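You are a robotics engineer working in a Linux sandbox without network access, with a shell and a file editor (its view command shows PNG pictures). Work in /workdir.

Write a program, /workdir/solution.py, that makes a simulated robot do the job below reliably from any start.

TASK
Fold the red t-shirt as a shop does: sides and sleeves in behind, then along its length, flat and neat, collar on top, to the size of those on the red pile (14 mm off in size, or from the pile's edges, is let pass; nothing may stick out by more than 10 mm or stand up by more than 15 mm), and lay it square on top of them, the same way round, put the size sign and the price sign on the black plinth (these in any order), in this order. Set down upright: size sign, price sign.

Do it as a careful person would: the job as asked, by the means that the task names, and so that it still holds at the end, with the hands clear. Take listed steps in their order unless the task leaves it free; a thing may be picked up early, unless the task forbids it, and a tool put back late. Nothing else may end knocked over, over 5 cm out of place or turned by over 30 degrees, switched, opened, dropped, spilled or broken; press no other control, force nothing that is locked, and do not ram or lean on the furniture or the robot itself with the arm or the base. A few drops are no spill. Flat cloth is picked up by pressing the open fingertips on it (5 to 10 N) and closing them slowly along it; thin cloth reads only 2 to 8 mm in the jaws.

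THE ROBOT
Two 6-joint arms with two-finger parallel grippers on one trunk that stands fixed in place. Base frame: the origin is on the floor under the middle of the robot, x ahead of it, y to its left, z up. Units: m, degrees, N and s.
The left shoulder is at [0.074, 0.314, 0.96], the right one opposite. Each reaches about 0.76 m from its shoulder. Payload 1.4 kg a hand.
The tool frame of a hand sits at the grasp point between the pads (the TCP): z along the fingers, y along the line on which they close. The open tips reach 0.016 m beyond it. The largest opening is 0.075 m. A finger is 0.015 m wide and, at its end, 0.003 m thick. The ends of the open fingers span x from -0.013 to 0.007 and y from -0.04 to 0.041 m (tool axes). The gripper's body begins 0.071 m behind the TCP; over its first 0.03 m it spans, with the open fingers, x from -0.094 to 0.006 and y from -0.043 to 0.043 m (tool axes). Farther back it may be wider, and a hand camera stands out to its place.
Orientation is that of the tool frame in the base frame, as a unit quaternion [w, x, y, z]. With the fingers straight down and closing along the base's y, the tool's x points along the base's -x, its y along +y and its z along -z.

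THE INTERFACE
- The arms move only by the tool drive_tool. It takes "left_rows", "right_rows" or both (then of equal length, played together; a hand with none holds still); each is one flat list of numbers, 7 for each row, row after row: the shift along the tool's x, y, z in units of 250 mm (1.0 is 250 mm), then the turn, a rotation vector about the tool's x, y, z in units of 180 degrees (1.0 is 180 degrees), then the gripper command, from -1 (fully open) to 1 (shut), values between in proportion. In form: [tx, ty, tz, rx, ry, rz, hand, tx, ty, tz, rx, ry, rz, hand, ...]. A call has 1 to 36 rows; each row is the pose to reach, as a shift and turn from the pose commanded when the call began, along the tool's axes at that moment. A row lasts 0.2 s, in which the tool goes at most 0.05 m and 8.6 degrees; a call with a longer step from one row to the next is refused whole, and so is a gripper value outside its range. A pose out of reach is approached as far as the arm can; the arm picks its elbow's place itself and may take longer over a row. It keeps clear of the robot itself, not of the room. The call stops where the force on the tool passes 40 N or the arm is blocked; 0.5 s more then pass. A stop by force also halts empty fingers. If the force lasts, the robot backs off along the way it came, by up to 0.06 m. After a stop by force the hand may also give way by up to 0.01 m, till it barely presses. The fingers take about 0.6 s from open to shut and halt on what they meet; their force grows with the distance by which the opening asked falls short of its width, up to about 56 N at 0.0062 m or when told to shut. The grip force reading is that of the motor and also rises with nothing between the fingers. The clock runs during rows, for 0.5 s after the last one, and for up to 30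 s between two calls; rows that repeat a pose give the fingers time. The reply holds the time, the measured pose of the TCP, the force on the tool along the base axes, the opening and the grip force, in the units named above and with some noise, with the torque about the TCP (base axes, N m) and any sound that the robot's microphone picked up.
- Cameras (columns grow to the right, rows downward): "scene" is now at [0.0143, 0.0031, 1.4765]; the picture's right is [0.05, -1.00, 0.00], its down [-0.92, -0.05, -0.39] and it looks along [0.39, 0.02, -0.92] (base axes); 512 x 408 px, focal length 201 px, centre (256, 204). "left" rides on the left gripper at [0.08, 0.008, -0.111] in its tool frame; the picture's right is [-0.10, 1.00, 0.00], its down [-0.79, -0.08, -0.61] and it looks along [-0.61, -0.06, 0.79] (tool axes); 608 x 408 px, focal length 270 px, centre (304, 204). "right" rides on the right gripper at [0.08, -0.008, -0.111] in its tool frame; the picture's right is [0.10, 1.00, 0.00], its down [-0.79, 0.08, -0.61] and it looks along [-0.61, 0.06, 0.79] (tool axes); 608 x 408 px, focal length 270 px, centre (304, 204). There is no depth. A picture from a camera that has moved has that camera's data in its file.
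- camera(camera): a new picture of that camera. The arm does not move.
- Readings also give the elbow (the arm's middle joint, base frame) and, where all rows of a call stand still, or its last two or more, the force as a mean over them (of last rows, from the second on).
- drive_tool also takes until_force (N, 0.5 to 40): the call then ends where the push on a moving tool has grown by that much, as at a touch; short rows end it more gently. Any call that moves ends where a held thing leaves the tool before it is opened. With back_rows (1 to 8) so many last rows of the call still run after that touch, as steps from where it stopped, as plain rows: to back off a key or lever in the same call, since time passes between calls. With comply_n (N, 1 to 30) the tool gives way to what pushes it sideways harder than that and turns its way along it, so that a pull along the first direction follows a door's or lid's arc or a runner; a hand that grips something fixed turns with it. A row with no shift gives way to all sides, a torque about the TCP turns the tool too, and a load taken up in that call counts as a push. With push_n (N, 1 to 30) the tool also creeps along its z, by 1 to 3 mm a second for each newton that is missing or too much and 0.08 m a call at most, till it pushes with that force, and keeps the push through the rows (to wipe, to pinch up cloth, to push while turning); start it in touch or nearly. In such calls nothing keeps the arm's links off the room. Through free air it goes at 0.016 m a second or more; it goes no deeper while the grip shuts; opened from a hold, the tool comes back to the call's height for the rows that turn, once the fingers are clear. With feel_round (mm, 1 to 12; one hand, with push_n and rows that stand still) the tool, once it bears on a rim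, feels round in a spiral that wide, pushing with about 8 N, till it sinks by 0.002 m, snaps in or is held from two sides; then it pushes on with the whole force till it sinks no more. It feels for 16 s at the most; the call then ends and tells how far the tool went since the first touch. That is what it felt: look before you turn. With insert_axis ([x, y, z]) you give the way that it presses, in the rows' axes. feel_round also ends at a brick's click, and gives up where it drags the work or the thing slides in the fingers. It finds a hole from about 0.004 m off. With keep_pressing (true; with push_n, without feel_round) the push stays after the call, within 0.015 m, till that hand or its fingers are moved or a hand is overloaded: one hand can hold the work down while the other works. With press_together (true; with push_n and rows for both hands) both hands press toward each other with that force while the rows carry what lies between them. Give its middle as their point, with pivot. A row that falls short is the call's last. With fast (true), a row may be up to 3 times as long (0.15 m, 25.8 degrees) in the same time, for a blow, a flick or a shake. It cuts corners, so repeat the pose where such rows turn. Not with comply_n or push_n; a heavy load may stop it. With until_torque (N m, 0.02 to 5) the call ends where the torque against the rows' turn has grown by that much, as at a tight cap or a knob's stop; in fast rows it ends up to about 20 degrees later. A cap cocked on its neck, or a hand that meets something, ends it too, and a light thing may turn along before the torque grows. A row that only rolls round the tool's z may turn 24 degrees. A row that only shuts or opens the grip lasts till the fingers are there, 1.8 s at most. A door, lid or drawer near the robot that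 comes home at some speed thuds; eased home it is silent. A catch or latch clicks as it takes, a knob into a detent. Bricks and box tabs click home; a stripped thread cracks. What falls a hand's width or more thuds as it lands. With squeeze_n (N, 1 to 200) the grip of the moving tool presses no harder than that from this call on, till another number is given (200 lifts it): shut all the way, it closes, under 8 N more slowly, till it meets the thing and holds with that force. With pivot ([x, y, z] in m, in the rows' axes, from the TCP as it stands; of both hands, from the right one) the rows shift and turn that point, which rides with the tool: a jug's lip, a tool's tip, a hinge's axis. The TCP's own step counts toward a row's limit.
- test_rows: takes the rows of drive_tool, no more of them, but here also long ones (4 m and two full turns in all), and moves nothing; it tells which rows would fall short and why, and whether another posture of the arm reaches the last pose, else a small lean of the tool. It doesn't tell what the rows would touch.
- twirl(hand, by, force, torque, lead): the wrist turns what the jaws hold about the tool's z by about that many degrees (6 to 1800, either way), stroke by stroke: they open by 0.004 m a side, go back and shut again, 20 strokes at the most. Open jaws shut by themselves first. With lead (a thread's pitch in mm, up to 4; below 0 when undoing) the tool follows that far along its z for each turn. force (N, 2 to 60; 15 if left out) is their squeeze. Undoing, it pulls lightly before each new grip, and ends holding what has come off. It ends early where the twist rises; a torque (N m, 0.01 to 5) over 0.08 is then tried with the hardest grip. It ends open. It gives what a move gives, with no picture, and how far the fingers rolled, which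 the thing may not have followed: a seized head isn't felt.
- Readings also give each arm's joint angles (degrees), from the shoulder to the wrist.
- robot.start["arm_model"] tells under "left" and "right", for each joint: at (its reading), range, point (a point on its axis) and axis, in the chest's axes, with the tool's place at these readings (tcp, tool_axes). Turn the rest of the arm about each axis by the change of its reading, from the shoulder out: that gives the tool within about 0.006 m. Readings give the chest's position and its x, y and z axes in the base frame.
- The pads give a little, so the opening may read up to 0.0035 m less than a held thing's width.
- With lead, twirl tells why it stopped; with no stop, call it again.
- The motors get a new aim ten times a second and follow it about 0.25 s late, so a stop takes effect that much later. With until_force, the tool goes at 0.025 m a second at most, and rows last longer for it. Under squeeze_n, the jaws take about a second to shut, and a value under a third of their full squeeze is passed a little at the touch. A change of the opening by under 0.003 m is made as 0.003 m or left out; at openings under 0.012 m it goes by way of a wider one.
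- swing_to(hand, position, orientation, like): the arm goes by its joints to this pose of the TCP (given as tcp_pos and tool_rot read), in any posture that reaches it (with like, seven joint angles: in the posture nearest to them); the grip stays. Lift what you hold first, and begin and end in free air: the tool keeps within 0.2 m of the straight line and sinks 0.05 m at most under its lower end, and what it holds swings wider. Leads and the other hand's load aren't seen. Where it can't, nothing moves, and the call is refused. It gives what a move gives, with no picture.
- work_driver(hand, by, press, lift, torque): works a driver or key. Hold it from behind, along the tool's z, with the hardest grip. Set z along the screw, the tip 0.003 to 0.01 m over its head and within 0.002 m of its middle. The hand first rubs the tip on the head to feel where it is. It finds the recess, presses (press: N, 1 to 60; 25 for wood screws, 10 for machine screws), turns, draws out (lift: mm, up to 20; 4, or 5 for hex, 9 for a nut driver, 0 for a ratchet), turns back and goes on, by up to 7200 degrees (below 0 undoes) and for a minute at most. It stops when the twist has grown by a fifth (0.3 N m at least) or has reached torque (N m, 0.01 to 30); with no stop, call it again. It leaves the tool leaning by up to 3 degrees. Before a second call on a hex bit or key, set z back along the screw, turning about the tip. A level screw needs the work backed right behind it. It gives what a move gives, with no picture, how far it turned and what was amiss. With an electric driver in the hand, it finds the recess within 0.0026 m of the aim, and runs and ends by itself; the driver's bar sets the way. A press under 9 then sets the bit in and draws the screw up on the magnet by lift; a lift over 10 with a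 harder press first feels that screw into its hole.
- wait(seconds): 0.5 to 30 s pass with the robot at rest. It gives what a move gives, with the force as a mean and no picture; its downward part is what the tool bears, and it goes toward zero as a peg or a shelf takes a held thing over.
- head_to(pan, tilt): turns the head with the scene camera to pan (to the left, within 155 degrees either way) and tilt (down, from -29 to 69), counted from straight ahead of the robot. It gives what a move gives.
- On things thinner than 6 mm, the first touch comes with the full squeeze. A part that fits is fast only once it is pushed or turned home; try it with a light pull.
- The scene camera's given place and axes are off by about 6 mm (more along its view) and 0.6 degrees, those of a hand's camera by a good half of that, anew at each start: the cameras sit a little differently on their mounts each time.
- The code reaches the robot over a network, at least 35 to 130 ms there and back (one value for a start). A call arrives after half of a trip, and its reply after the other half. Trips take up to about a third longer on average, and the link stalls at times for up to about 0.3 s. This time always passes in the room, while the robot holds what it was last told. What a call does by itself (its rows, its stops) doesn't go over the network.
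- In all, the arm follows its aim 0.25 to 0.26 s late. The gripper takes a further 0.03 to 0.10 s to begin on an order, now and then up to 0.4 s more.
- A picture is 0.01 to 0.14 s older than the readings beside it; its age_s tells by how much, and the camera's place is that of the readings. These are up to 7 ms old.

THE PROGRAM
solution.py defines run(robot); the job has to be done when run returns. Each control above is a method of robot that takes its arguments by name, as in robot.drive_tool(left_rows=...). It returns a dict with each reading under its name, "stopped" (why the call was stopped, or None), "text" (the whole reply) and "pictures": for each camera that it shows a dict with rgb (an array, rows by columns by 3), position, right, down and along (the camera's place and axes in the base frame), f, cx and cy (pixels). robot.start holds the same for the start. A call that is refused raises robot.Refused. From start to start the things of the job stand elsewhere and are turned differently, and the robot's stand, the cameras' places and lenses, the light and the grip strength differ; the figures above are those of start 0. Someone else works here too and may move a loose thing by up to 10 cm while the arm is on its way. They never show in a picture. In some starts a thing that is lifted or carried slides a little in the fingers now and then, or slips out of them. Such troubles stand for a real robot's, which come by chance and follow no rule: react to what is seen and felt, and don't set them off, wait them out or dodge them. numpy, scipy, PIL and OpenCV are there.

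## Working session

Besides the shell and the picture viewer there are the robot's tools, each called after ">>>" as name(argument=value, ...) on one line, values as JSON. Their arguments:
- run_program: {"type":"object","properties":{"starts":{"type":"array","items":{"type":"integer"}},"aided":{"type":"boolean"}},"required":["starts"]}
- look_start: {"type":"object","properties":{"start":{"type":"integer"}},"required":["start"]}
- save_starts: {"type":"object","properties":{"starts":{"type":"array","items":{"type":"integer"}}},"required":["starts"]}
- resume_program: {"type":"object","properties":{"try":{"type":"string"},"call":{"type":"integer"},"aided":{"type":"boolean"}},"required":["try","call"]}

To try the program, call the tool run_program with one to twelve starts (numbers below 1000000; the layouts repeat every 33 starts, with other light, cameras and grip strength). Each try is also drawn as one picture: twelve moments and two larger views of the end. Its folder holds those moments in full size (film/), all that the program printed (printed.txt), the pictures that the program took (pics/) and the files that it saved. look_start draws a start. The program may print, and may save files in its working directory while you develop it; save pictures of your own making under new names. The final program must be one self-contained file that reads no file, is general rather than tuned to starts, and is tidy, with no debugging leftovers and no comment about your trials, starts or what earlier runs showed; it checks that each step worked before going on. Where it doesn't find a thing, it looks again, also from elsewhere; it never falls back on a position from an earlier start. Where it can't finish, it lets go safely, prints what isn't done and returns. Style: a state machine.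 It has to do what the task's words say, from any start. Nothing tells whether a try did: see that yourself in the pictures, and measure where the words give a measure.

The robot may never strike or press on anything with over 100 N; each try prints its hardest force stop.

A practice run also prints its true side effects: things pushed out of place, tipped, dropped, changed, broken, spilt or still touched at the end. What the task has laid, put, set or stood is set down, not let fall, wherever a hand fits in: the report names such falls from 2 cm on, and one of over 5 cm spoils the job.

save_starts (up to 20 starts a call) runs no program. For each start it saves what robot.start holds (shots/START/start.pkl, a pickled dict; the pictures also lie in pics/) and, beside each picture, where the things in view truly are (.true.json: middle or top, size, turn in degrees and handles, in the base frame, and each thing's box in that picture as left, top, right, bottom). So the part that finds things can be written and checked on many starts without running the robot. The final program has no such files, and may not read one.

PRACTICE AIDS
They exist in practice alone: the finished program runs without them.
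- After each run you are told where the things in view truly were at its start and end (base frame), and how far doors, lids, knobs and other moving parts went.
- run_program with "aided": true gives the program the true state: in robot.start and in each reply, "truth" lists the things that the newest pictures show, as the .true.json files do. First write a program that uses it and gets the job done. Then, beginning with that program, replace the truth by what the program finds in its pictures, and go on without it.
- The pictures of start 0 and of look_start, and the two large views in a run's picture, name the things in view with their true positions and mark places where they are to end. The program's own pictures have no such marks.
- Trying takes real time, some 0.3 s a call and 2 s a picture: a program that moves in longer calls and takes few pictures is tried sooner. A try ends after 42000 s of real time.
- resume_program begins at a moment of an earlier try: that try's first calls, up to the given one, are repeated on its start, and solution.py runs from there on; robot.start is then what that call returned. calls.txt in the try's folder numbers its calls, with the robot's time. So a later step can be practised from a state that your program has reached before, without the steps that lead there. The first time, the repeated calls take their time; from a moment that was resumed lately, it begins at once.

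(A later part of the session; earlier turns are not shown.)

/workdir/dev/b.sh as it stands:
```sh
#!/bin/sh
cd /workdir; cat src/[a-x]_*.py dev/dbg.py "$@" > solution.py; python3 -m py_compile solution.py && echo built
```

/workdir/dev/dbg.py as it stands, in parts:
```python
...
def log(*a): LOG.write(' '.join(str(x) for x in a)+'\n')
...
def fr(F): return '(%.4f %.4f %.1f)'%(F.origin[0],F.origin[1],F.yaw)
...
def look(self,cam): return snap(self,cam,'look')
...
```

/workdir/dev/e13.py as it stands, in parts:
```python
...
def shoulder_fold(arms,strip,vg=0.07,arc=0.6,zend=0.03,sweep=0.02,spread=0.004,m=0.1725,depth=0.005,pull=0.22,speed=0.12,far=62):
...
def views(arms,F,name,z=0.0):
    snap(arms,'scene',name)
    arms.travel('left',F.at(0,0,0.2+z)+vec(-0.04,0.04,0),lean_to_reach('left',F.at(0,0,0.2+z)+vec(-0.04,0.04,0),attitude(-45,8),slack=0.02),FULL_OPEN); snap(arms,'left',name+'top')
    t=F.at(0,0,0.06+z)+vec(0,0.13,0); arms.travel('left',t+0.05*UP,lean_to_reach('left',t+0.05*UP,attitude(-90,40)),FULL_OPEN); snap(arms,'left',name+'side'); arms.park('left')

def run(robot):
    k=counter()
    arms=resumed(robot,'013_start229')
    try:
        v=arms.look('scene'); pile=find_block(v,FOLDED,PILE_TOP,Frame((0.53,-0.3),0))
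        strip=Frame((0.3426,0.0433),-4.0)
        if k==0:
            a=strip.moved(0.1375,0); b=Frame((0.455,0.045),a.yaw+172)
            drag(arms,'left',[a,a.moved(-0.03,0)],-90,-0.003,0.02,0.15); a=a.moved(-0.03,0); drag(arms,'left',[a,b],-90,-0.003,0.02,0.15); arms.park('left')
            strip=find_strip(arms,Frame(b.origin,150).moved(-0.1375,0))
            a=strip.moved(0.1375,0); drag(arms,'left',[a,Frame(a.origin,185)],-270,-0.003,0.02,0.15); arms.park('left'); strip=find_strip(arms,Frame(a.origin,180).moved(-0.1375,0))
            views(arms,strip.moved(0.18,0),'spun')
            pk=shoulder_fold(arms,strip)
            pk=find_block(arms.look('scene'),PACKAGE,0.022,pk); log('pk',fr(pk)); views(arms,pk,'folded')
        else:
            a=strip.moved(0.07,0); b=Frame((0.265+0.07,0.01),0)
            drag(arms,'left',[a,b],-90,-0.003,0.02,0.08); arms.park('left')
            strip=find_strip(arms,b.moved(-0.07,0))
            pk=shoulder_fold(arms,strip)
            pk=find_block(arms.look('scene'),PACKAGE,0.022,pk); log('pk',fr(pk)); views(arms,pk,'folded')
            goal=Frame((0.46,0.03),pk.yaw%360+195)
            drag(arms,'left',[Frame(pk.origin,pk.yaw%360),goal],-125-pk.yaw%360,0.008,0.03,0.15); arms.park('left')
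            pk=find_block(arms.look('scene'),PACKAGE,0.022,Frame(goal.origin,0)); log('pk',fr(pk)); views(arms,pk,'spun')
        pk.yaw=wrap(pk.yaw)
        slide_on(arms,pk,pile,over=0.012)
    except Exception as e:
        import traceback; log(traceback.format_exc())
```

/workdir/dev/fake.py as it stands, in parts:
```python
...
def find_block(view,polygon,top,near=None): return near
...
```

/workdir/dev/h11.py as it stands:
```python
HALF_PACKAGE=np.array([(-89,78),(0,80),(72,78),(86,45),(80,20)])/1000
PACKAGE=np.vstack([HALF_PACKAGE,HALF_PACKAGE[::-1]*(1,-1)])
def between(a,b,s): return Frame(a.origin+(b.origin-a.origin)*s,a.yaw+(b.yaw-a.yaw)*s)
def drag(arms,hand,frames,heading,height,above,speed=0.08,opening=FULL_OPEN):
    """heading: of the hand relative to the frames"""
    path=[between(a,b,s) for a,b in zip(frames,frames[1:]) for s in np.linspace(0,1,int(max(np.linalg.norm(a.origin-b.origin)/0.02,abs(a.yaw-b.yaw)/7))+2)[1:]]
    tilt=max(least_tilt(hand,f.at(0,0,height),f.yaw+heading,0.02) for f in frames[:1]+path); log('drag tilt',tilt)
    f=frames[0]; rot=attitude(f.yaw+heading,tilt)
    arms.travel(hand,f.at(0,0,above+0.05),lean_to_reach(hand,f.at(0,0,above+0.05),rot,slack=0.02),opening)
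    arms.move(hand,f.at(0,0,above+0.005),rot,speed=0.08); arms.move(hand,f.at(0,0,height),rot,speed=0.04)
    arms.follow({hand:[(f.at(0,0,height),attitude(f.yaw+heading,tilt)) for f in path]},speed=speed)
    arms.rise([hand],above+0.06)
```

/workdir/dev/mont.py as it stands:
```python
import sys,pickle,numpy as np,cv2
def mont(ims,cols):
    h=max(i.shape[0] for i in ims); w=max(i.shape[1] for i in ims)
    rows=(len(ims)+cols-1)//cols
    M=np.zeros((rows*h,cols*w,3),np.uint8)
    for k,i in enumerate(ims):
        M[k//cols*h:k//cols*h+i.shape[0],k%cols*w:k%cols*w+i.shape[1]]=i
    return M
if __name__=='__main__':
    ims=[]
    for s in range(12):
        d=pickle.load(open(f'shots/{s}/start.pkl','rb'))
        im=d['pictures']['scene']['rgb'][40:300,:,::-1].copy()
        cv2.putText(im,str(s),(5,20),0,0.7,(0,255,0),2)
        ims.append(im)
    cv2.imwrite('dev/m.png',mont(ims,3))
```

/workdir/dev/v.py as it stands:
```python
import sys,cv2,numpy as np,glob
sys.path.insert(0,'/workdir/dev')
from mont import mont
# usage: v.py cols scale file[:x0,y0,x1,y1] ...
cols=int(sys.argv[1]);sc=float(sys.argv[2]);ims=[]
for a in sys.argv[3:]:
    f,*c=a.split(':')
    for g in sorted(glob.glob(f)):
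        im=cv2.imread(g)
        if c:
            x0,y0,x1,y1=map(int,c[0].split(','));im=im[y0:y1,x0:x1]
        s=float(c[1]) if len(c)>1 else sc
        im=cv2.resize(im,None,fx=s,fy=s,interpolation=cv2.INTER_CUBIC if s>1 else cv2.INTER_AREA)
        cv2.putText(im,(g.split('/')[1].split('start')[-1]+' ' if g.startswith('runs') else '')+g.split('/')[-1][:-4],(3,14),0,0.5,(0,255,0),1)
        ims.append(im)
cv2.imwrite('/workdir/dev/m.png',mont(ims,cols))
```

```bash
cd /workdir; for r in 019 020; do cut -c1-200 runs/${r}_start229/log.txt | grep -v "pic v" | tail -n +3; done; python3 dev/v.py 2 1 'runs/019*/v02*.png:180,130,360,270:3' 'runs/020*/v02*.png:180,130,360,270:3' 'runs/020*/v03*.png'
```

```text
  #3 t=127.6 l n=28 tip=[478.5  33.   71. ] d=[-1. -1.  1.] z=[ 0.03 -0.08 -1.  ] F=[-10.4, 6.7, -0.7] w=74.8 gf=0.1 wall=238   
  #4 t=128.8 l n=3 tip=[478.7  33.7  26.3] d=[-1. -0.  1.] z=[-0.   -0.05 -1.  ] F=[-9.6, 6.3, 0.3] w=74.8 gf=0.1 wall=239   
  #5 t=130.2 l n=4 tip=[479.9  34.    1.6] d=[-0.  0.  4.] z=[ 0.   -0.05 -1.  ] F=[5.9, -4.8, 7.5] w=74.8 gf=0.1 wall=242   
  #6 t=131.2 l n=2 tip=[455.9  34.9   2.3] d=[ 6. -1.  5.] z=[ 0.02 -0.05 -1.  ] F=[7.4, -4.2, 5.9] w=74.8 gf=0.0 wall=248   
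  #7 t=132.4 l n=3 tip=[450.   38.   73.1] d=[ 0.  2. -2.] z=[-0.   -0.05 -1.  ] F=[4.7, -3.8, -1.2] w=74.8 gf=0.1 wall=252   
drag tilt 1
  #8 t=133.2 l n=1 tip=[450.3  37.   71.1] d=[0. 1. 1.] z=[ 0.   -0.02 -1.  ] F=[-4.6, 4.7, 0.0] w=74.8 gf=0.0 wall=252   
  #9 t=134.3 l n=3 tip=[450.6  35.   26.5] d=[ 1. -1.  1.] z=[ 0.   -0.02 -1.  ] F=[-3.2, 3.2, 1.8] w=74.8 gf=0.0 wall=253   
  #10 t=135.7 l n=4 tip=[449.6  36.1   1.2] d=[-0.  0.  4.] z=[-0.   -0.02 -1.  ] F=[2.4, -2.2, 6.7] w=74.8 gf=0.1 wall=256   
  #11 t=141.3 l n=25 tip=[454.9  43.5   1.4] d=[-0. -1.  4.] z=[ 0.    0.01 -1.  ] F=[5.3, -1.6, 4.5] w=74.8 gf=0.1 wall=292   
  #12 t=142.5 l n=3 tip=[454.2  45.4  75. ] d=[-1.  0. -1.] z=[ 0.    0.01 -1.  ] F=[5.8, -3.5, -1.2] w=74.8 gf=0.0 wall=297   
  #13 t=147.2 l n=20 tip=[193.7 592.9 233.5] d=[-0.  2. -0.] z=[ 0.03  0.11 -0.99] F=[1.2, 3.7, 1.5] w=74.8 gf=0.1 wall=300   
   truth [0.435, 0.081, 0.751] top 0.79 [[0.566, 0.009, 0.756], [0.514, -0.053, 0.755], [0.407, 0.155, 0.751], [0.383, 0.149, 0.766]] [0.402, 0.209, 0.742]
strip (0.5434 -0.0476 123.3) 26 0.6977243
drag tilt 0
Traceback (most recent call last):
  File "solution.py", line 972, in run
    a=strip.moved(0.1375,0); drag(arms,'left',[a,Frame(a.origin,185)],-270,-0.003,0.02,0.15); arms.park('left'); strip=find_strip(arms,Frame(a.origin,180).moved(-0.1375,0))
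                             ~~~~^^^^^^^^^^^^^^^^^^^^^^^^^^^^^^^^^^^^^^^^^^^^^^^^^^^^^^^^^^^
  File "solution.py", line 896, in drag
    arms.travel(hand,f.at(0,0,above+0.05),lean_to_reach(hand,f.at(0,0,above+0.05),rot,slack=0.02),opening)
    ~~~~~~~~~~~^^^^^^^^^^^^^^^^^^^^^^^^^^^^^^^^^^^^^^^^^^^^^^^^^^^^^^^^^^^^^^^^^^^^^^^^^^^^^^^^^^^^^^^^^^^
  File "solution.py", line 677, in travel
    raise Failed(f"the {hand} hand can't reach {np.round(tip, 2)}")
<run_path>.Failed: the left hand can't reach [0.47 0.07 0.81]

  #3 t=127.6 l n=28 tip=[411.2  38.3  71.9] d=[-1. -0.  2.] z=[-0. -0. -1.] F=[2.4, -2.6, -0.4] w=74.8 gf=0.1 wall=5   
  #4 t=128.8 l n=3 tip=[411.9  38.8  26.2] d=[-1.  0.  1.] z=[-0. -0. -1.] F=[-1.9, 1.3, 0.9] w=74.8 gf=0.1 wall=6   
  #5 t=130.2 l n=4 tip=[412.4  39.    1.3] d=[-0.  1.  4.] z=[-0. -0. -1.] F=[-2.8, 1.9, 7.6] w=74.8 gf=0.1 wall=9   
  #6 t=132.0 l n=6 tip=[339.4  17.4   2.7] d=[4. 7. 6.] z=[ 0.02  0.02 -1.  ] F=[1.2, 2.2, 6.6] w=74.6 gf=0.0 wall=19   
  #7 t=133.2 l n=3 tip=[336.2  12.9  72.3] d=[ 1.  3. -2.] z=[ 0.  0. -1.] F=[-0.9, 0.9, -1.7] w=74.8 gf=0.1 wall=24   
  #8 t=139.3 l n=27 tip=[194.4 591.5 234. ] d=[0. 0. 0.] z=[ 0.04  0.11 -0.99] F=[-2.0, -4.1, -3.3] w=74.8 gf=0.1 wall=28   
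   truth [0.442, 0.02, 0.747] top 0.779 [[0.263, -0.012, 0.753], [0.262, 0.06, 0.748], [0.544, 0.014, 0.753], [0.537, 0.042, 0.766]] [0.602, 0.02, 0.742]
strip (0.2721 0.0166 0.9) 167 0.9360962
SH {'vg': 0.07, 'arc': 0.6, 'zend': 0.03, 'sweep': 0.02, 'spread': 0.004, 'm': 0.1725, 'depth': 0.005, 'pull': 0.22, 'speed': 0.12, 'far': 62}
  #10 t=144.7 l n=23 tip=[602.9  86.5  51. ] d=[0. 0. 1.] z=[ 0.27 -0.49 -0.83] F=[-6.3, 1.9, 0.3] w=30.0 gf=0.0 wall=31   
  #11 t=150.3 r n=24 tip=[603.7 -42.2  50.4] d=[-1.  1.  0.] z=[ 0.29  0.56 -0.78] F=[-10.7, -4.0, 1.4] w=29.6 gf=0.1 wall=34   
  #12 t=151.5 l n=3 tip=[602.7  86.9   9.6] d=[0. 0. 2.] z=[ 0.27 -0.49 -0.83] F=[-7.2, 1.7, 1.8] w=30.0 gf=0.1 wall=37   
  #12 t=151.5 r n=3 tip=[604.1 -43.1   9.6] d=[-0.  0.  2.] z=[ 0.29  0.56 -0.78] F=[4.1, 1.7, 0.4] w=29.6 gf=0.1 wall=37   
  #13 t=152.7 l n=3 tip=[605.2  84.5   1.3] d=[ 3. -2.  6.] z=[ 0.28 -0.5  -0.82] F=[-2.5, 1.0, 5.0] w=30.0 gf=0.7 wall=43   
  #13 t=152.7 r n=3 tip=[607.6 -39.4   1.9] d=[3. 4. 7.] z=[ 0.3   0.57 -0.76] F=[-0.2, -0.4, 6.3] w=29.6 gf=0.4 wall=43   
  #14 t=154.5 l n=6 tip=[599.7  76.3   1.7] d=[10. -2.  6.] z=[ 0.29 -0.5  -0.81] F=[5.8, 0.1, 4.2] w=0.0 gf=41.9 wall=54   
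  #14 t=154.5 r n=6 tip=[600.2 -31.7   2.8] d=[9. 4. 7.] z=[ 0.31  0.58 -0.75] F=[-1.6, -2.2, 3.5] w=1.8 gf=54.2 wall=54   
Traceback (most recent call last):
  File "solution.py", line 980, in run
    pk=shoulder_fold(arms,strip)
  File "solution.py", line 937, in shoulder_fold
    if not ok: raise Failed('shoulder pinch')
               ^^^^^^^^^^^^^^^^^^^^^^^^^^^^^^
<run_path>.Failed: shoulder pinch
```

View /workdir/dev/m.png

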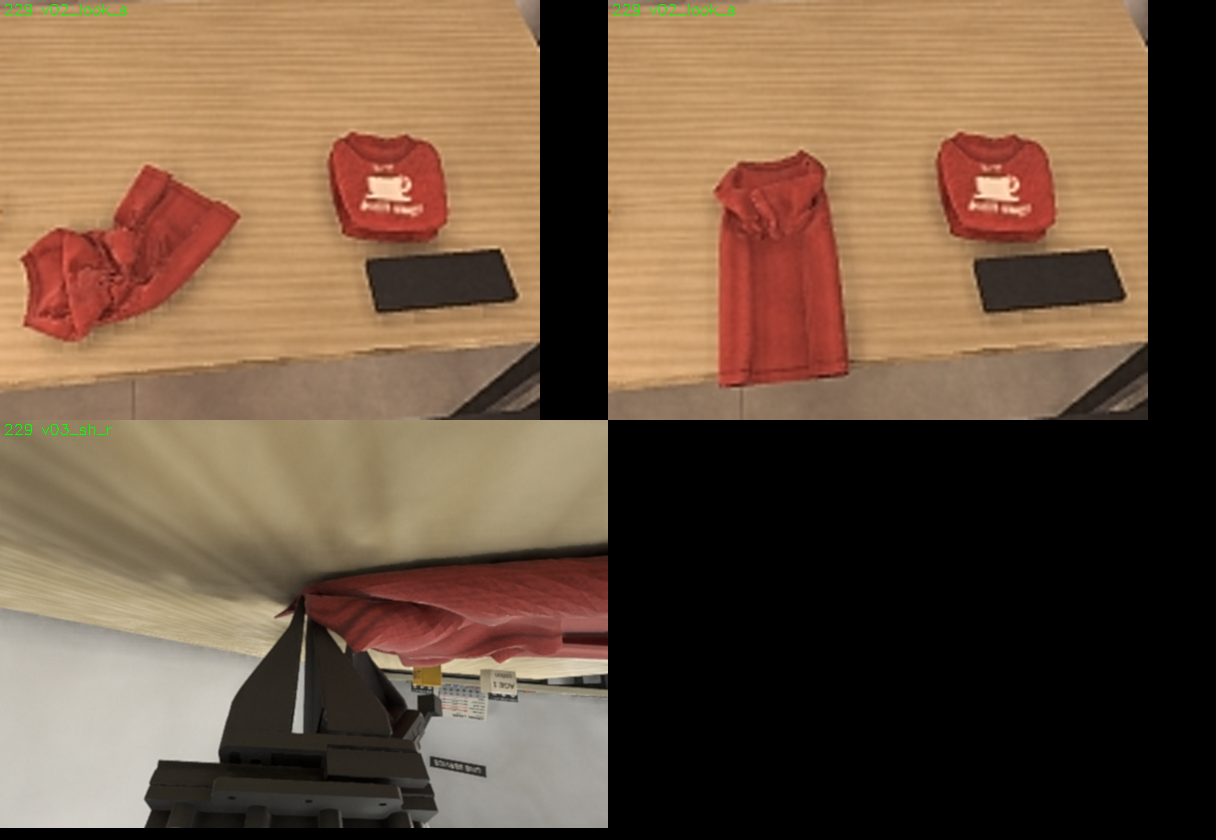

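```bash
cd /workdir; python3 - <<'E'
s=open('/workdir/dev/e13.py').read()
s=s.replace("if k==0:","if k==-1:").replace("            pk=shoulder_fold(arms,strip)\n            pk=find_block(arms.look('scene'),PACKAGE,0.022,pk); log('pk',fr(pk)); views(arms,pk,'folded')\n            goal","            pk=shoulder_fold(arms,strip,depth=0.012,vg=0.068)\n            pk=find_block(arms.look('scene'),PACKAGE,0.022,pk); log('pk',fr(pk)); views(arms,pk,'folded')\n            goal")
open('/workdir/dev/e13.py','w').write(s)
E
dev/b.sh dev/h11.py dev/h12.py dev/e13.py; echo 0 > dev/counter
```

```text
built
```

>>> resume_program(try="013_start229", call=76, aided=true)

```text
start 229: the program ran to its end; ended at 156 s after 16 calls; force stops 0; side effects: kids tee is still touched; picture: runs/021_start229/film.png
truly, at the start (base frame, m): red t-shirt middle [0.51, 0.028, 0.742], its own corners (two of the hem, then the upper outer ends) [[0.32, -0.097, 0.742], [0.335, 0.172, 0.745], [0.609, 0.232, 0.743], [0.586, -0.186, 0.743]], the middle of its top edge [0.67, 0.019, 0.742], 100% lying open; size sign middle [0.4, 0.465, 0.761], turned -28.0 degrees; black plinth top [0.365, -0.34, 0.755], turned -90.0 degrees; price sign middle [0.527, 0.283, 0.761], turned 75.0 degrees; folded red t-shirt middle [0.522, -0.304, 0.77], turned -96.0 degrees; folded red t-shirt middle [0.518, -0.306, 0.75], turned -99.0 degrees
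truly, at the end (base frame, m): red t-shirt middle [0.458, 0.018, 0.747], its own corners (two of the hem, then the upper outer ends) [[0.282, -0.019, 0.756], [0.277, 0.054, 0.752], [0.559, 0.017, 0.752], [0.551, 0.044, 0.765]], the middle of its top edge [0.616, 0.024, 0.742], 55% lying open; size sign middle [0.4, 0.465, 0.761], turned -28.0 degrees; price sign middle [0.527, 0.283, 0.761], turned 75.0 degrees; folded red t-shirt middle [0.518, -0.306, 0.75], turned -99.0 degrees; folded red t-shirt middle [0.522, -0.304, 0.77], turned -96.0 degrees
```

```bash
cd /workdir; cut -c1-200 runs/021_start229/log.txt | grep -v "pic v" | tail -n +12 | head -12; python3 dev/v.py 2 1 'runs/021*/v02*.png:220,160,300,230:8' 'runs/021*/v03*.png:200,120,460,290:2.5' 'runs/013_start229/v1?_hem_r.png:150,100,460,290:2'
```

```text
  #10 t=144.7 l n=23 tip=[604.7  83.3  50.9] d=[ 1. -0.  1.] z=[ 0.28 -0.5  -0.82] F=[-6.9, 2.1, 0.3] w=30.0 gf=0.0 wall=45   
  #11 t=150.2 r n=24 tip=[604.3 -41.9  50.1] d=[-1.  0.  0.] z=[ 0.29  0.55 -0.78] F=[-11.5, -4.6, 0.8] w=29.6 gf=0.0 wall=49   
  #12 t=151.4 l n=3 tip=[604.1  83.1   9.4] d=[-0. -1.  1.] z=[ 0.27 -0.5  -0.82] F=[2.4, -0.5, 1.1] w=30.0 gf=0.0 wall=52   
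  #12 t=151.4 r n=3 tip=[604.7 -42.    9. ] d=[-1.  0.  1.] z=[ 0.29  0.56 -0.78] F=[0.2, -0.1, 1.2] w=29.6 gf=0.1 wall=52   
  #13 t=152.8 l n=4 tip=[609.4  77.9   0.1] d=[ 5. -5. 12.] z=[ 0.28 -0.53 -0.8 ] F=[-0.1, 0.5, 11.4] w=30.0 gf=0.6 wall=62   
  #13 t=152.8 r n=4 tip=[611.6 -33.9   0.8] d=[ 6.  8. 12.] z=[ 0.3   0.6  -0.74] F=[2.2, 0.5, 8.9] w=29.6 gf=0.2 wall=62   
  #15 t=155.7 l n=6 tip=[605.2  70.3   0.7] d=[14. -6. 11.] z=[ 0.32 -0.53 -0.79] F=[5.2, -0.1, 7.0] w=0.0 gf=0.9 wall=84   
  #15 t=155.7 r n=6 tip=[606.1 -27.4   1.4] d=[13.  7. 13.] z=[ 0.33  0.59 -0.74] F=[1.9, -0.3, 6.1] w=2.0 gf=22.7 wall=84   
Traceback (most recent call last):
  File "solution.py", line 980, in run
    pk=shoulder_fold(arms,strip,depth=0.012,vg=0.068)
  File "solution.py", line 937, in shoulder_fold
```

View /workdir/dev/m.png

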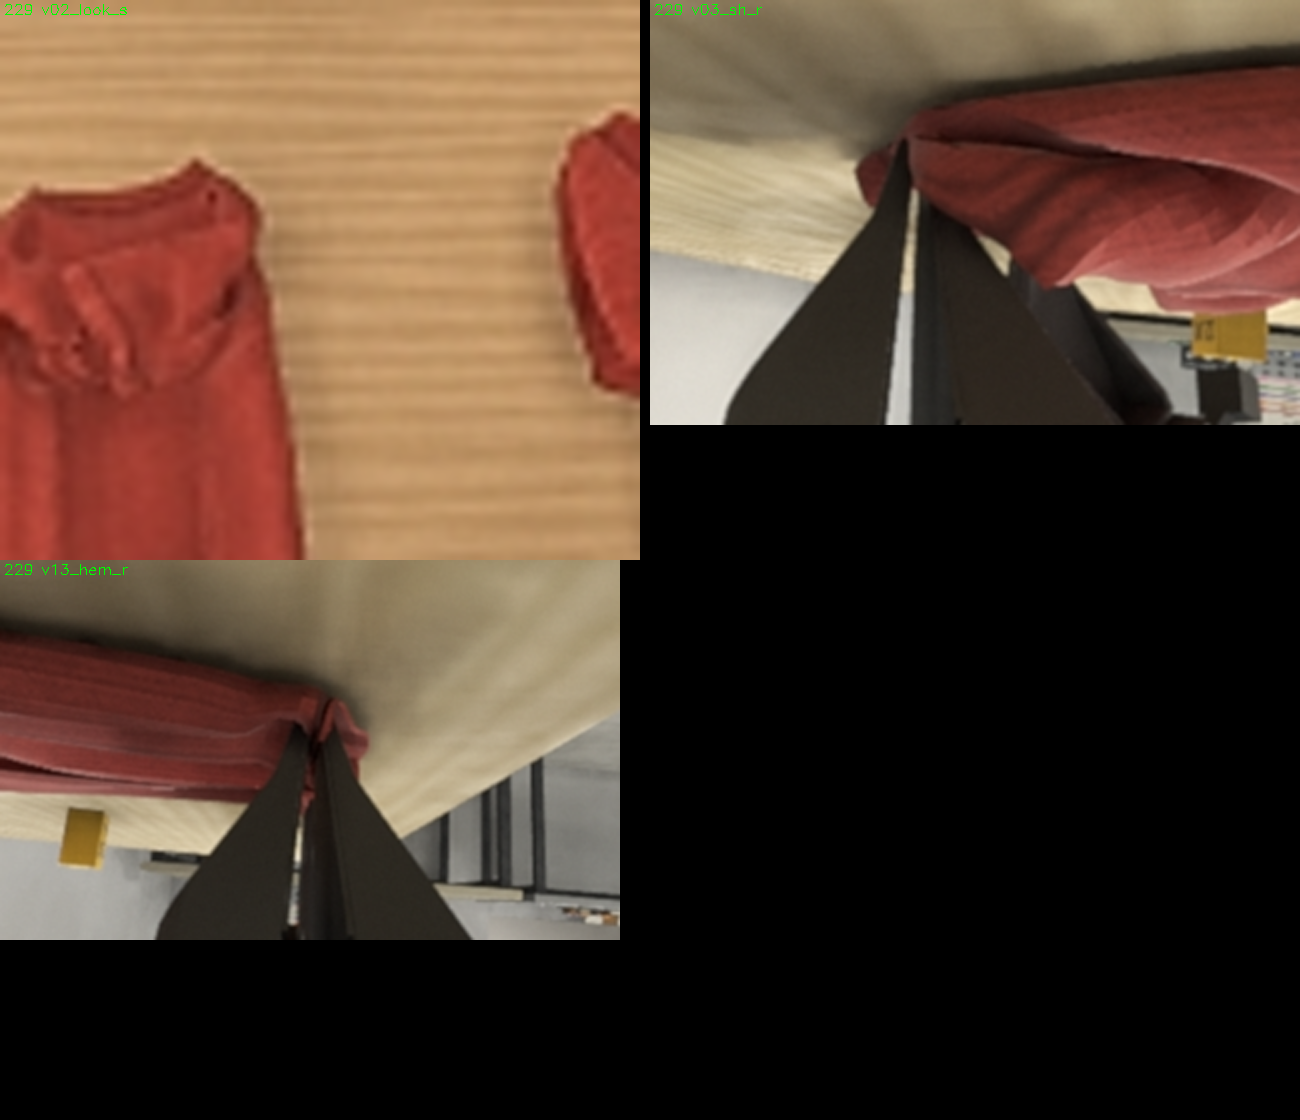

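```bash
cd /workdir; ls; ls src dev; wc -l src/*.py; cat src/a_geom.py src/d_arms.py
```

```text
__pycache__
dev
pics
runs
shots
solution.py
src
start0
dev:
b.sh
cal.py
cal2.py
cal3.py
cal4.py
counter
dbg.py
e1.py
e10.py
e11.py
e12.py
e13.py
e2.py
e3.py
e4.py
e5.py
e6.py
e7.py
e8.py
e9.py
fake.py
g.sh
h11.py
h12.py
h9.py
handerr.py
kin.py
l2.py
lib0.py
list.py
lv.py
m.png
m2.png
mont.py
o.sh
ortho.py
p.sh
piles.py
prep.pkl
t1.py
t2.py
t3.py
tips.py
tmpl.py
v.py
views.pkl

src:
a_geom.py
b_view.py
b_view2.py
c_cal.py
d_arms.py
e_fold.py
  157 src/a_geom.py
  165 src/b_view.py
   85 src/b_view2.py
  133 src/c_cal.py
  142 src/d_arms.py
  108 src/e_fold.py
  790 total
import cv2
import numpy as np
from scipy import ndimage, optimize, spatial, stats
from scipy.spatial.transform import Rotation

# ---------------------------------------------------------------- geometry

HANDS = ("left", "right")
SIGN = {"left": 1, "right": -1}
UP = np.array([0.0, 0.0, 1.0])
TABLE = 0.74  # height of the table top in the calibrated frame
TIP = np.array([0.003, 0.0, 0.016])  # middle of the fingertips, tool frame
FULL_OPEN = 0.075
UPPER_ARM, FOREARM, WRIST, HAND, FINGER_OFFSET = 0.264, 0.2522, 0.074, 0.1663, 0.044
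ELBOW_OFFSET = 13.76


class Failed(Exception):
    """A step did not work."""


def vec(*values):
    return np.array(values, float)


def unit(v):
    return v / np.linalg.norm(v)


def wrap(angle, period=360):
    return (angle + period / 2) % period - period / 2


def bearing(v):
    return np.degrees(np.arctan2(v[1], v[0]))


def turn(axis, degrees):
    return Rotation.from_euler(axis, degrees, degrees=True).as_matrix()


def exp_turn(rotvec):
    return Rotation.from_rotvec(rotvec).as_matrix()


def log_turn(matrix):
    return Rotation.from_matrix(matrix).as_rotvec()


def attitude(yaw, tilt=0.0, side=0.0):
    """Fingers down and closing across the heading `yaw`, leaning ahead by `tilt` and to the left by `side`."""
    return turn("z", yaw) @ turn("y", -tilt) @ turn("x", side) @ np.diag([-1.0, 1.0, -1.0])


class Frame:
    """A place and a heading on the table: u runs along the heading, v to its left."""

    def __init__(self, origin, yaw):
        self.origin = vec(origin[0], origin[1], TABLE)
        self.yaw = yaw
        self.axes = turn("z", yaw)

    def at(self, u, v, z=0.0):
        return self.origin + self.axes @ vec(u, v, z)

    def local(self, points):
        return (np.asarray(points)[..., :2] - self.origin[:2]) @ self.axes[:2, :2]

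    def world(self, points):
        return np.asarray(points) @ self.axes[:2, :2].T + self.origin[:2]

    def moved(self, u, v, yaw=0.0):
        return Frame(self.at(u, v), self.yaw + yaw)


def arm_base(hand):
    return vec(0.06, 0.3 * SIGN[hand], 0.9602)


class Posture:
    """The arm's elbow-up posture for a pose of the TCP."""

    def __init__(self, hand, pos, rot):
        self.pos, self.rot, self.base = pos, rot, arm_base(hand)
        fingers = rot[:, 2]
        self.cuff = pos - HAND * fingers - FINGER_OFFSET * rot[:, 0]
        swing = bearing(self.cuff - self.base)
        out, self.across, _ = turn("z", swing).T
        pitch = np.arctan2(fingers[2], fingers @ out)
        link = out * np.cos(pitch) + UP * np.sin(pitch)
        self.wrist = self.cuff - WRIST * link
        self.shoulder = self.base + 0.02 * out
        ahead, above = (self.wrist - self.shoulder) @ out, self.wrist[2] - self.shoulder[2]
        span = np.hypot(ahead, above)
        bend = np.arccos(np.clip((span**2 - UPPER_ARM**2 - FOREARM**2) / (2 * UPPER_ARM * FOREARM), -1, 1))
        rise = np.arctan2(above, ahead) + np.arctan2(FOREARM * np.sin(bend), UPPER_ARM + FOREARM * np.cos(bend))
        self.elbow = self.shoulder + UPPER_ARM * (out * np.cos(rise) + UP * np.sin(rise))
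        self.pivot = np.cross(self.across, link)
        roll = np.arctan2(rot[:, 0] @ np.cross(fingers, self.pivot), rot[:, 0] @ self.pivot)
        sway = np.arcsin(np.clip(fingers @ self.across, -1, 1))
        lean, fold = 90 - np.degrees(rise), np.degrees(bend) + ELBOW_OFFSET
        self.joints = vec(swing, lean, fold, 90 - lean - fold - np.degrees(pitch), np.degrees(sway), np.degrees(roll))
        self.slack = UPPER_ARM + FOREARM - span

    def reachable(self, slack=0.012):
        return self.slack >= slack and bool(np.all(np.abs(self.joints) <= (140, 112, 168, 84, 75, 113)))

    def error_model(self):
        """How the true pose (shift, turn) follows from joint offsets, sag under gravity and a shift of the base."""
        axes = np.array([UP, self.across, self.across, self.across, -self.pivot, self.rot[:, 2]])
        points = np.array([self.base, self.shoulder, self.elbow, self.wrist, self.cuff, self.cuff])
        jacobian = np.vstack([np.cross(axes, self.pos - points).T, axes.T])
        centres = [(self.shoulder + self.elbow) / 2, (self.elbow + self.wrist) / 2, (self.wrist + self.cuff) / 2,
                   self.cuff + 0.06 * self.rot[:, 2]]
        masses = (1.3, 1.0, 0.45, 1.1)
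        load = [sum(m * axes[j] @ np.cross(c - points[j], -9.8 * UP) for c, m in zip(centres[j - 1:], masses[j - 1:]))
                for j in range(1, 5)]
        return np.hstack([jacobian, jacobian[:, 1:5] * load / (10, 5, 1, 0.3), np.eye(6)[:, :3]])


def forward(hand, joints):
    """The pose of the TCP for the joint angles of a Posture."""
    swing, lean, fold, pitch, sway, roll = joints
    rot = turn("z", swing)
    pos = arm_base(hand) + 0.02 * rot[:, 0]
    for angle, length in ((lean, UPPER_ARM), (fold - ELBOW_OFFSET, FOREARM), (pitch + ELBOW_OFFSET, WRIST)):
        rot = rot @ turn("y", angle)
        pos = pos + length * rot[:, 2]
    rot = rot @ turn("x", -sway) @ turn("z", roll)
    return pos + rot @ vec(FINGER_OFFSET, 0, HAND), rot


def reachable(hand, tip, rot, slack=0.012):
    return Posture(hand, tip - rot @ TIP, rot).reachable(slack)


def lean_to_reach(hand, tip, rot, axis=None, most=50, slack=0.014):
    """`rot` leaned as little as needed to reach `tip`: about `axis`, or else straight away from the shoulder."""
    away = np.cross(unit((tip - arm_base(hand)) * (1, 1, 0)), UP)
    axis = away if axis is None else axis * np.sign(axis @ away)
    for angle in np.radians(np.arange(0, most + 0.1, 0.5)):
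        leaned = exp_turn(axis * angle) @ rot
        if reachable(hand, tip, leaned, slack):
            return leaned
    raise Failed(f"the {hand} hand can't reach {np.round(tip, 2)}")


def polygon_offsets(points, polygon):
    """Each point's signed offset from the nearest side of a polygon, that side's normal, and the distance."""
    sides = np.roll(polygon, -1, 0) - polygon
    rel = points[:, None] - polygon
    rel = rel - np.clip((rel * sides).sum(-1) / (sides**2).sum(-1), 0, 1)[..., None] * sides
    nearest = np.linalg.norm(rel, axis=-1).argmin(1)
    rel = rel[np.arange(len(points)), nearest]
    normals = (sides[:, ::-1] * (-1, 1) / np.linalg.norm(sides, axis=1, keepdims=True))[nearest]
    return (rel * normals).sum(1), normals, np.linalg.norm(rel, axis=1)


# ---------------------------------------------------------------- arms

ROW_SECONDS, ROW_SHIFT, ROW_TURN, MAX_ROWS = 0.2, 0.045, 7.5, 36
PARK = vec(65, 15, 85, 78, 0, 0)


class Arms:
    """Moves the fingertips in the calibrated frame."""

    def __init__(self, robot):
        self.robot = robot
        self.calibration = Calibration()
        self.reading = robot.wait(seconds=0.5)
        self.aim = {hand: self.read_pose(hand) for hand in HANDS}
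        self.opening = {hand: self.width(hand) for hand in HANDS}

    def read_pose(self, hand):
        w, x, y, z = self.reading[hand + "_tool_rot"]
        return np.array(self.reading[hand + "_tcp_pos"], float), Rotation.from_quat([x, y, z, w]).as_matrix()

    def width(self, hand):
        return self.reading[hand + "_gripper_width"]

    def tip(self, hand, pose=None):
        """Where the fingertips are, and the tool's attitude."""
        pos, rot = self.calibration.to_true(hand, *(pose or self.read_pose(hand)))
        return pos + rot @ TIP, rot

    def target(self, hand):
        """Where the fingertips were last sent."""
        return self.tip(hand, self.aim[hand])

    def shot(self, camera):
        view = View(self.robot.camera(camera=camera)["pictures"][camera])
        return camera, view, None if camera == "scene" else self.read_pose(camera)

    def look(self, camera):
        return self.calibration.view(*self.shot(camera))

    def play(self, rows, **options):
        """Plays each hand's rows of (position, attitude, opening), given as the readings count them."""
        for first in range(0, len(next(iter(rows.values()))), MAX_ROWS):
            arguments = {}
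            for hand, own in rows.items():
                part, (start, axes) = own[first:first + MAX_ROWS], self.aim[hand]
                arguments[hand + "_rows"] = np.concatenate(
                    [np.r_[(pos - start) @ axes / 0.25, log_turn(axes.T @ rot) / np.pi,
                           np.clip(1 - 2 * opening / FULL_OPEN, -1, 1)] for pos, rot, opening in part]).tolist()
                self.aim[hand], self.opening[hand] = part[-1][:2], part[-1][2]
            self.reading = self.robot.drive_tool(**arguments, **options)
            if self.reading["stopped"] or not all(self.arrived(hand) for hand in rows):
                self.aim.update({hand: self.read_pose(hand) for hand in rows})
                return False
        return True

    def arrived(self, hand):
        """Whether the hand is near its aim, after some time to catch up."""
        for _ in range(3):
            (pos, rot), (aim, axes) = self.read_pose(hand), self.aim[hand]
            if np.linalg.norm(pos - aim) < 0.02 and np.linalg.norm(log_turn(rot.T @ axes)) < 0.12:
                return True
            self.reading = self.robot.wait(seconds=0.5)
        return False

    def follow(self, paths, opening=None, speed=0.15, **options):
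        """Takes each hand's fingertips straight through poses of (tip, attitude); the opening changes on the way."""
        stations = {hand: [self.aim[hand]] + [self.calibration.to_read(hand, tip - rot @ TIP, rot) for tip, rot in path]
                    for hand, path in paths.items()}
        legs = {hand: [(pos, rot, to - pos, log_turn(rot.T @ to_rot)) for (pos, rot), (to, to_rot) in zip(own, own[1:])]
                for hand, own in stations.items()}
        counts = np.ceil(np.max([[max(np.linalg.norm(shift) / min(speed * ROW_SECONDS, ROW_SHIFT),
                                      np.degrees(np.linalg.norm(twist)) / ROW_TURN, 1) for _, _, shift, twist in own]
                                 for own in legs.values()], axis=0))
        rows = {}
        for hand, own in legs.items():
            poses = [(pos + shift * f, rot @ exp_turn(twist * f))
                     for (pos, rot, shift, twist), count in zip(own, counts) for f in np.arange(1, count + 1) / count]
            first = self.opening[hand]
            openings = np.linspace(first, first if opening is None else opening, len(poses) + 1)[1:]
            rows[hand] = [(*pose, width) for pose, width in zip(poses, openings)]
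        return self.play(rows, **options)

    def move(self, hand, tip, rot=None, **options):
        return self.follow({hand: [(tip, self.target(hand)[1] if rot is None else rot)]}, **options)

    def shift(self, steps, **options):
        """Moves each hand by its step, leaning it where the arm is too short."""
        paths = {}
        for hand, step in steps.items():
            tip, rot = self.target(hand)
            tips = [tip + step * f for f in np.linspace(0, 1, int(np.linalg.norm(step) / 0.03) + 2)[1:]]
            paths[hand] = [(t, lean_to_reach(hand, t, rot)) for t in tips]
        longest = max(map(len, paths.values()))
        return self.follow({hand: path + path[-1:] * (longest - len(path)) for hand, path in paths.items()}, **options)

    def trim(self, hand, tip, within=0.0015, **options):
        """Takes out what the soft joints fall short of `tip`."""
        for _ in range(3):
            miss = tip - self.tip(hand)[0]
            if np.linalg.norm(miss) < within:
                break
            self.move(hand, self.target(hand)[0] + np.clip(miss, -0.006, 0.006), **options)

    def grip(self, hands, opening, rows=1, **options):
        return self.play({hand: [(*self.aim[hand], opening)] * rows for hand in hands}, **options)

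    def height(self, hand):
        return self.tip(hand)[0][2] - TABLE

    def rise(self, hands, height, **options):
        """Lifts the fingertips to `height` over the table."""
        return self.shift({hand: UP * max(height - self.height(hand), 0) for hand in hands}, **options)

    def swing(self, hand, joints, opening=None):
        """Goes to a posture by the joints, keeping above the things on the table."""
        start = Posture(hand, *self.aim[hand]).joints
        ends = [self.aim[hand][0][2], forward(hand, joints)[0][2]]
        for count in range(2, 200):
            fractions = np.linspace(0, 1, count)
            poses = []
            for f in (fractions + 0.5 - 0.5 * np.cos(np.pi * fractions)) / 2:
                posture = start + (joints - start) * f
                while forward(hand, posture)[0][2] < min(min(ends) + 0.1 * np.sin(np.pi * f), TABLE + 0.16) - 0.002:
                    posture[1] -= 0.25
                poses.append(forward(hand, posture))
            if all(np.linalg.norm(a[0] - b[0]) < ROW_SHIFT and np.degrees(np.linalg.norm(log_turn(a[1].T @ b[1])))
                   < ROW_TURN for a, b in zip(poses, poses[1:])):
                break
        opening = self.opening[hand] if opening is None else opening
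        if not self.play({hand: [(*pose, opening) for pose in poses[1:]]}):
            raise Failed(f"the {hand} arm was stopped on its way")

    def travel(self, hand, tip, rot, opening=None):
        posture = Posture(hand, *self.calibration.to_read(hand, tip - rot @ TIP, rot))
        if not posture.reachable(0.005):
            raise Failed(f"the {hand} hand can't reach {np.round(tip, 2)}")
        self.swing(hand, posture.joints, opening)

    def park(self, hand):
        self.swing(hand, PARK * (SIGN[hand], 1, 1, 1, 1, 1))
```

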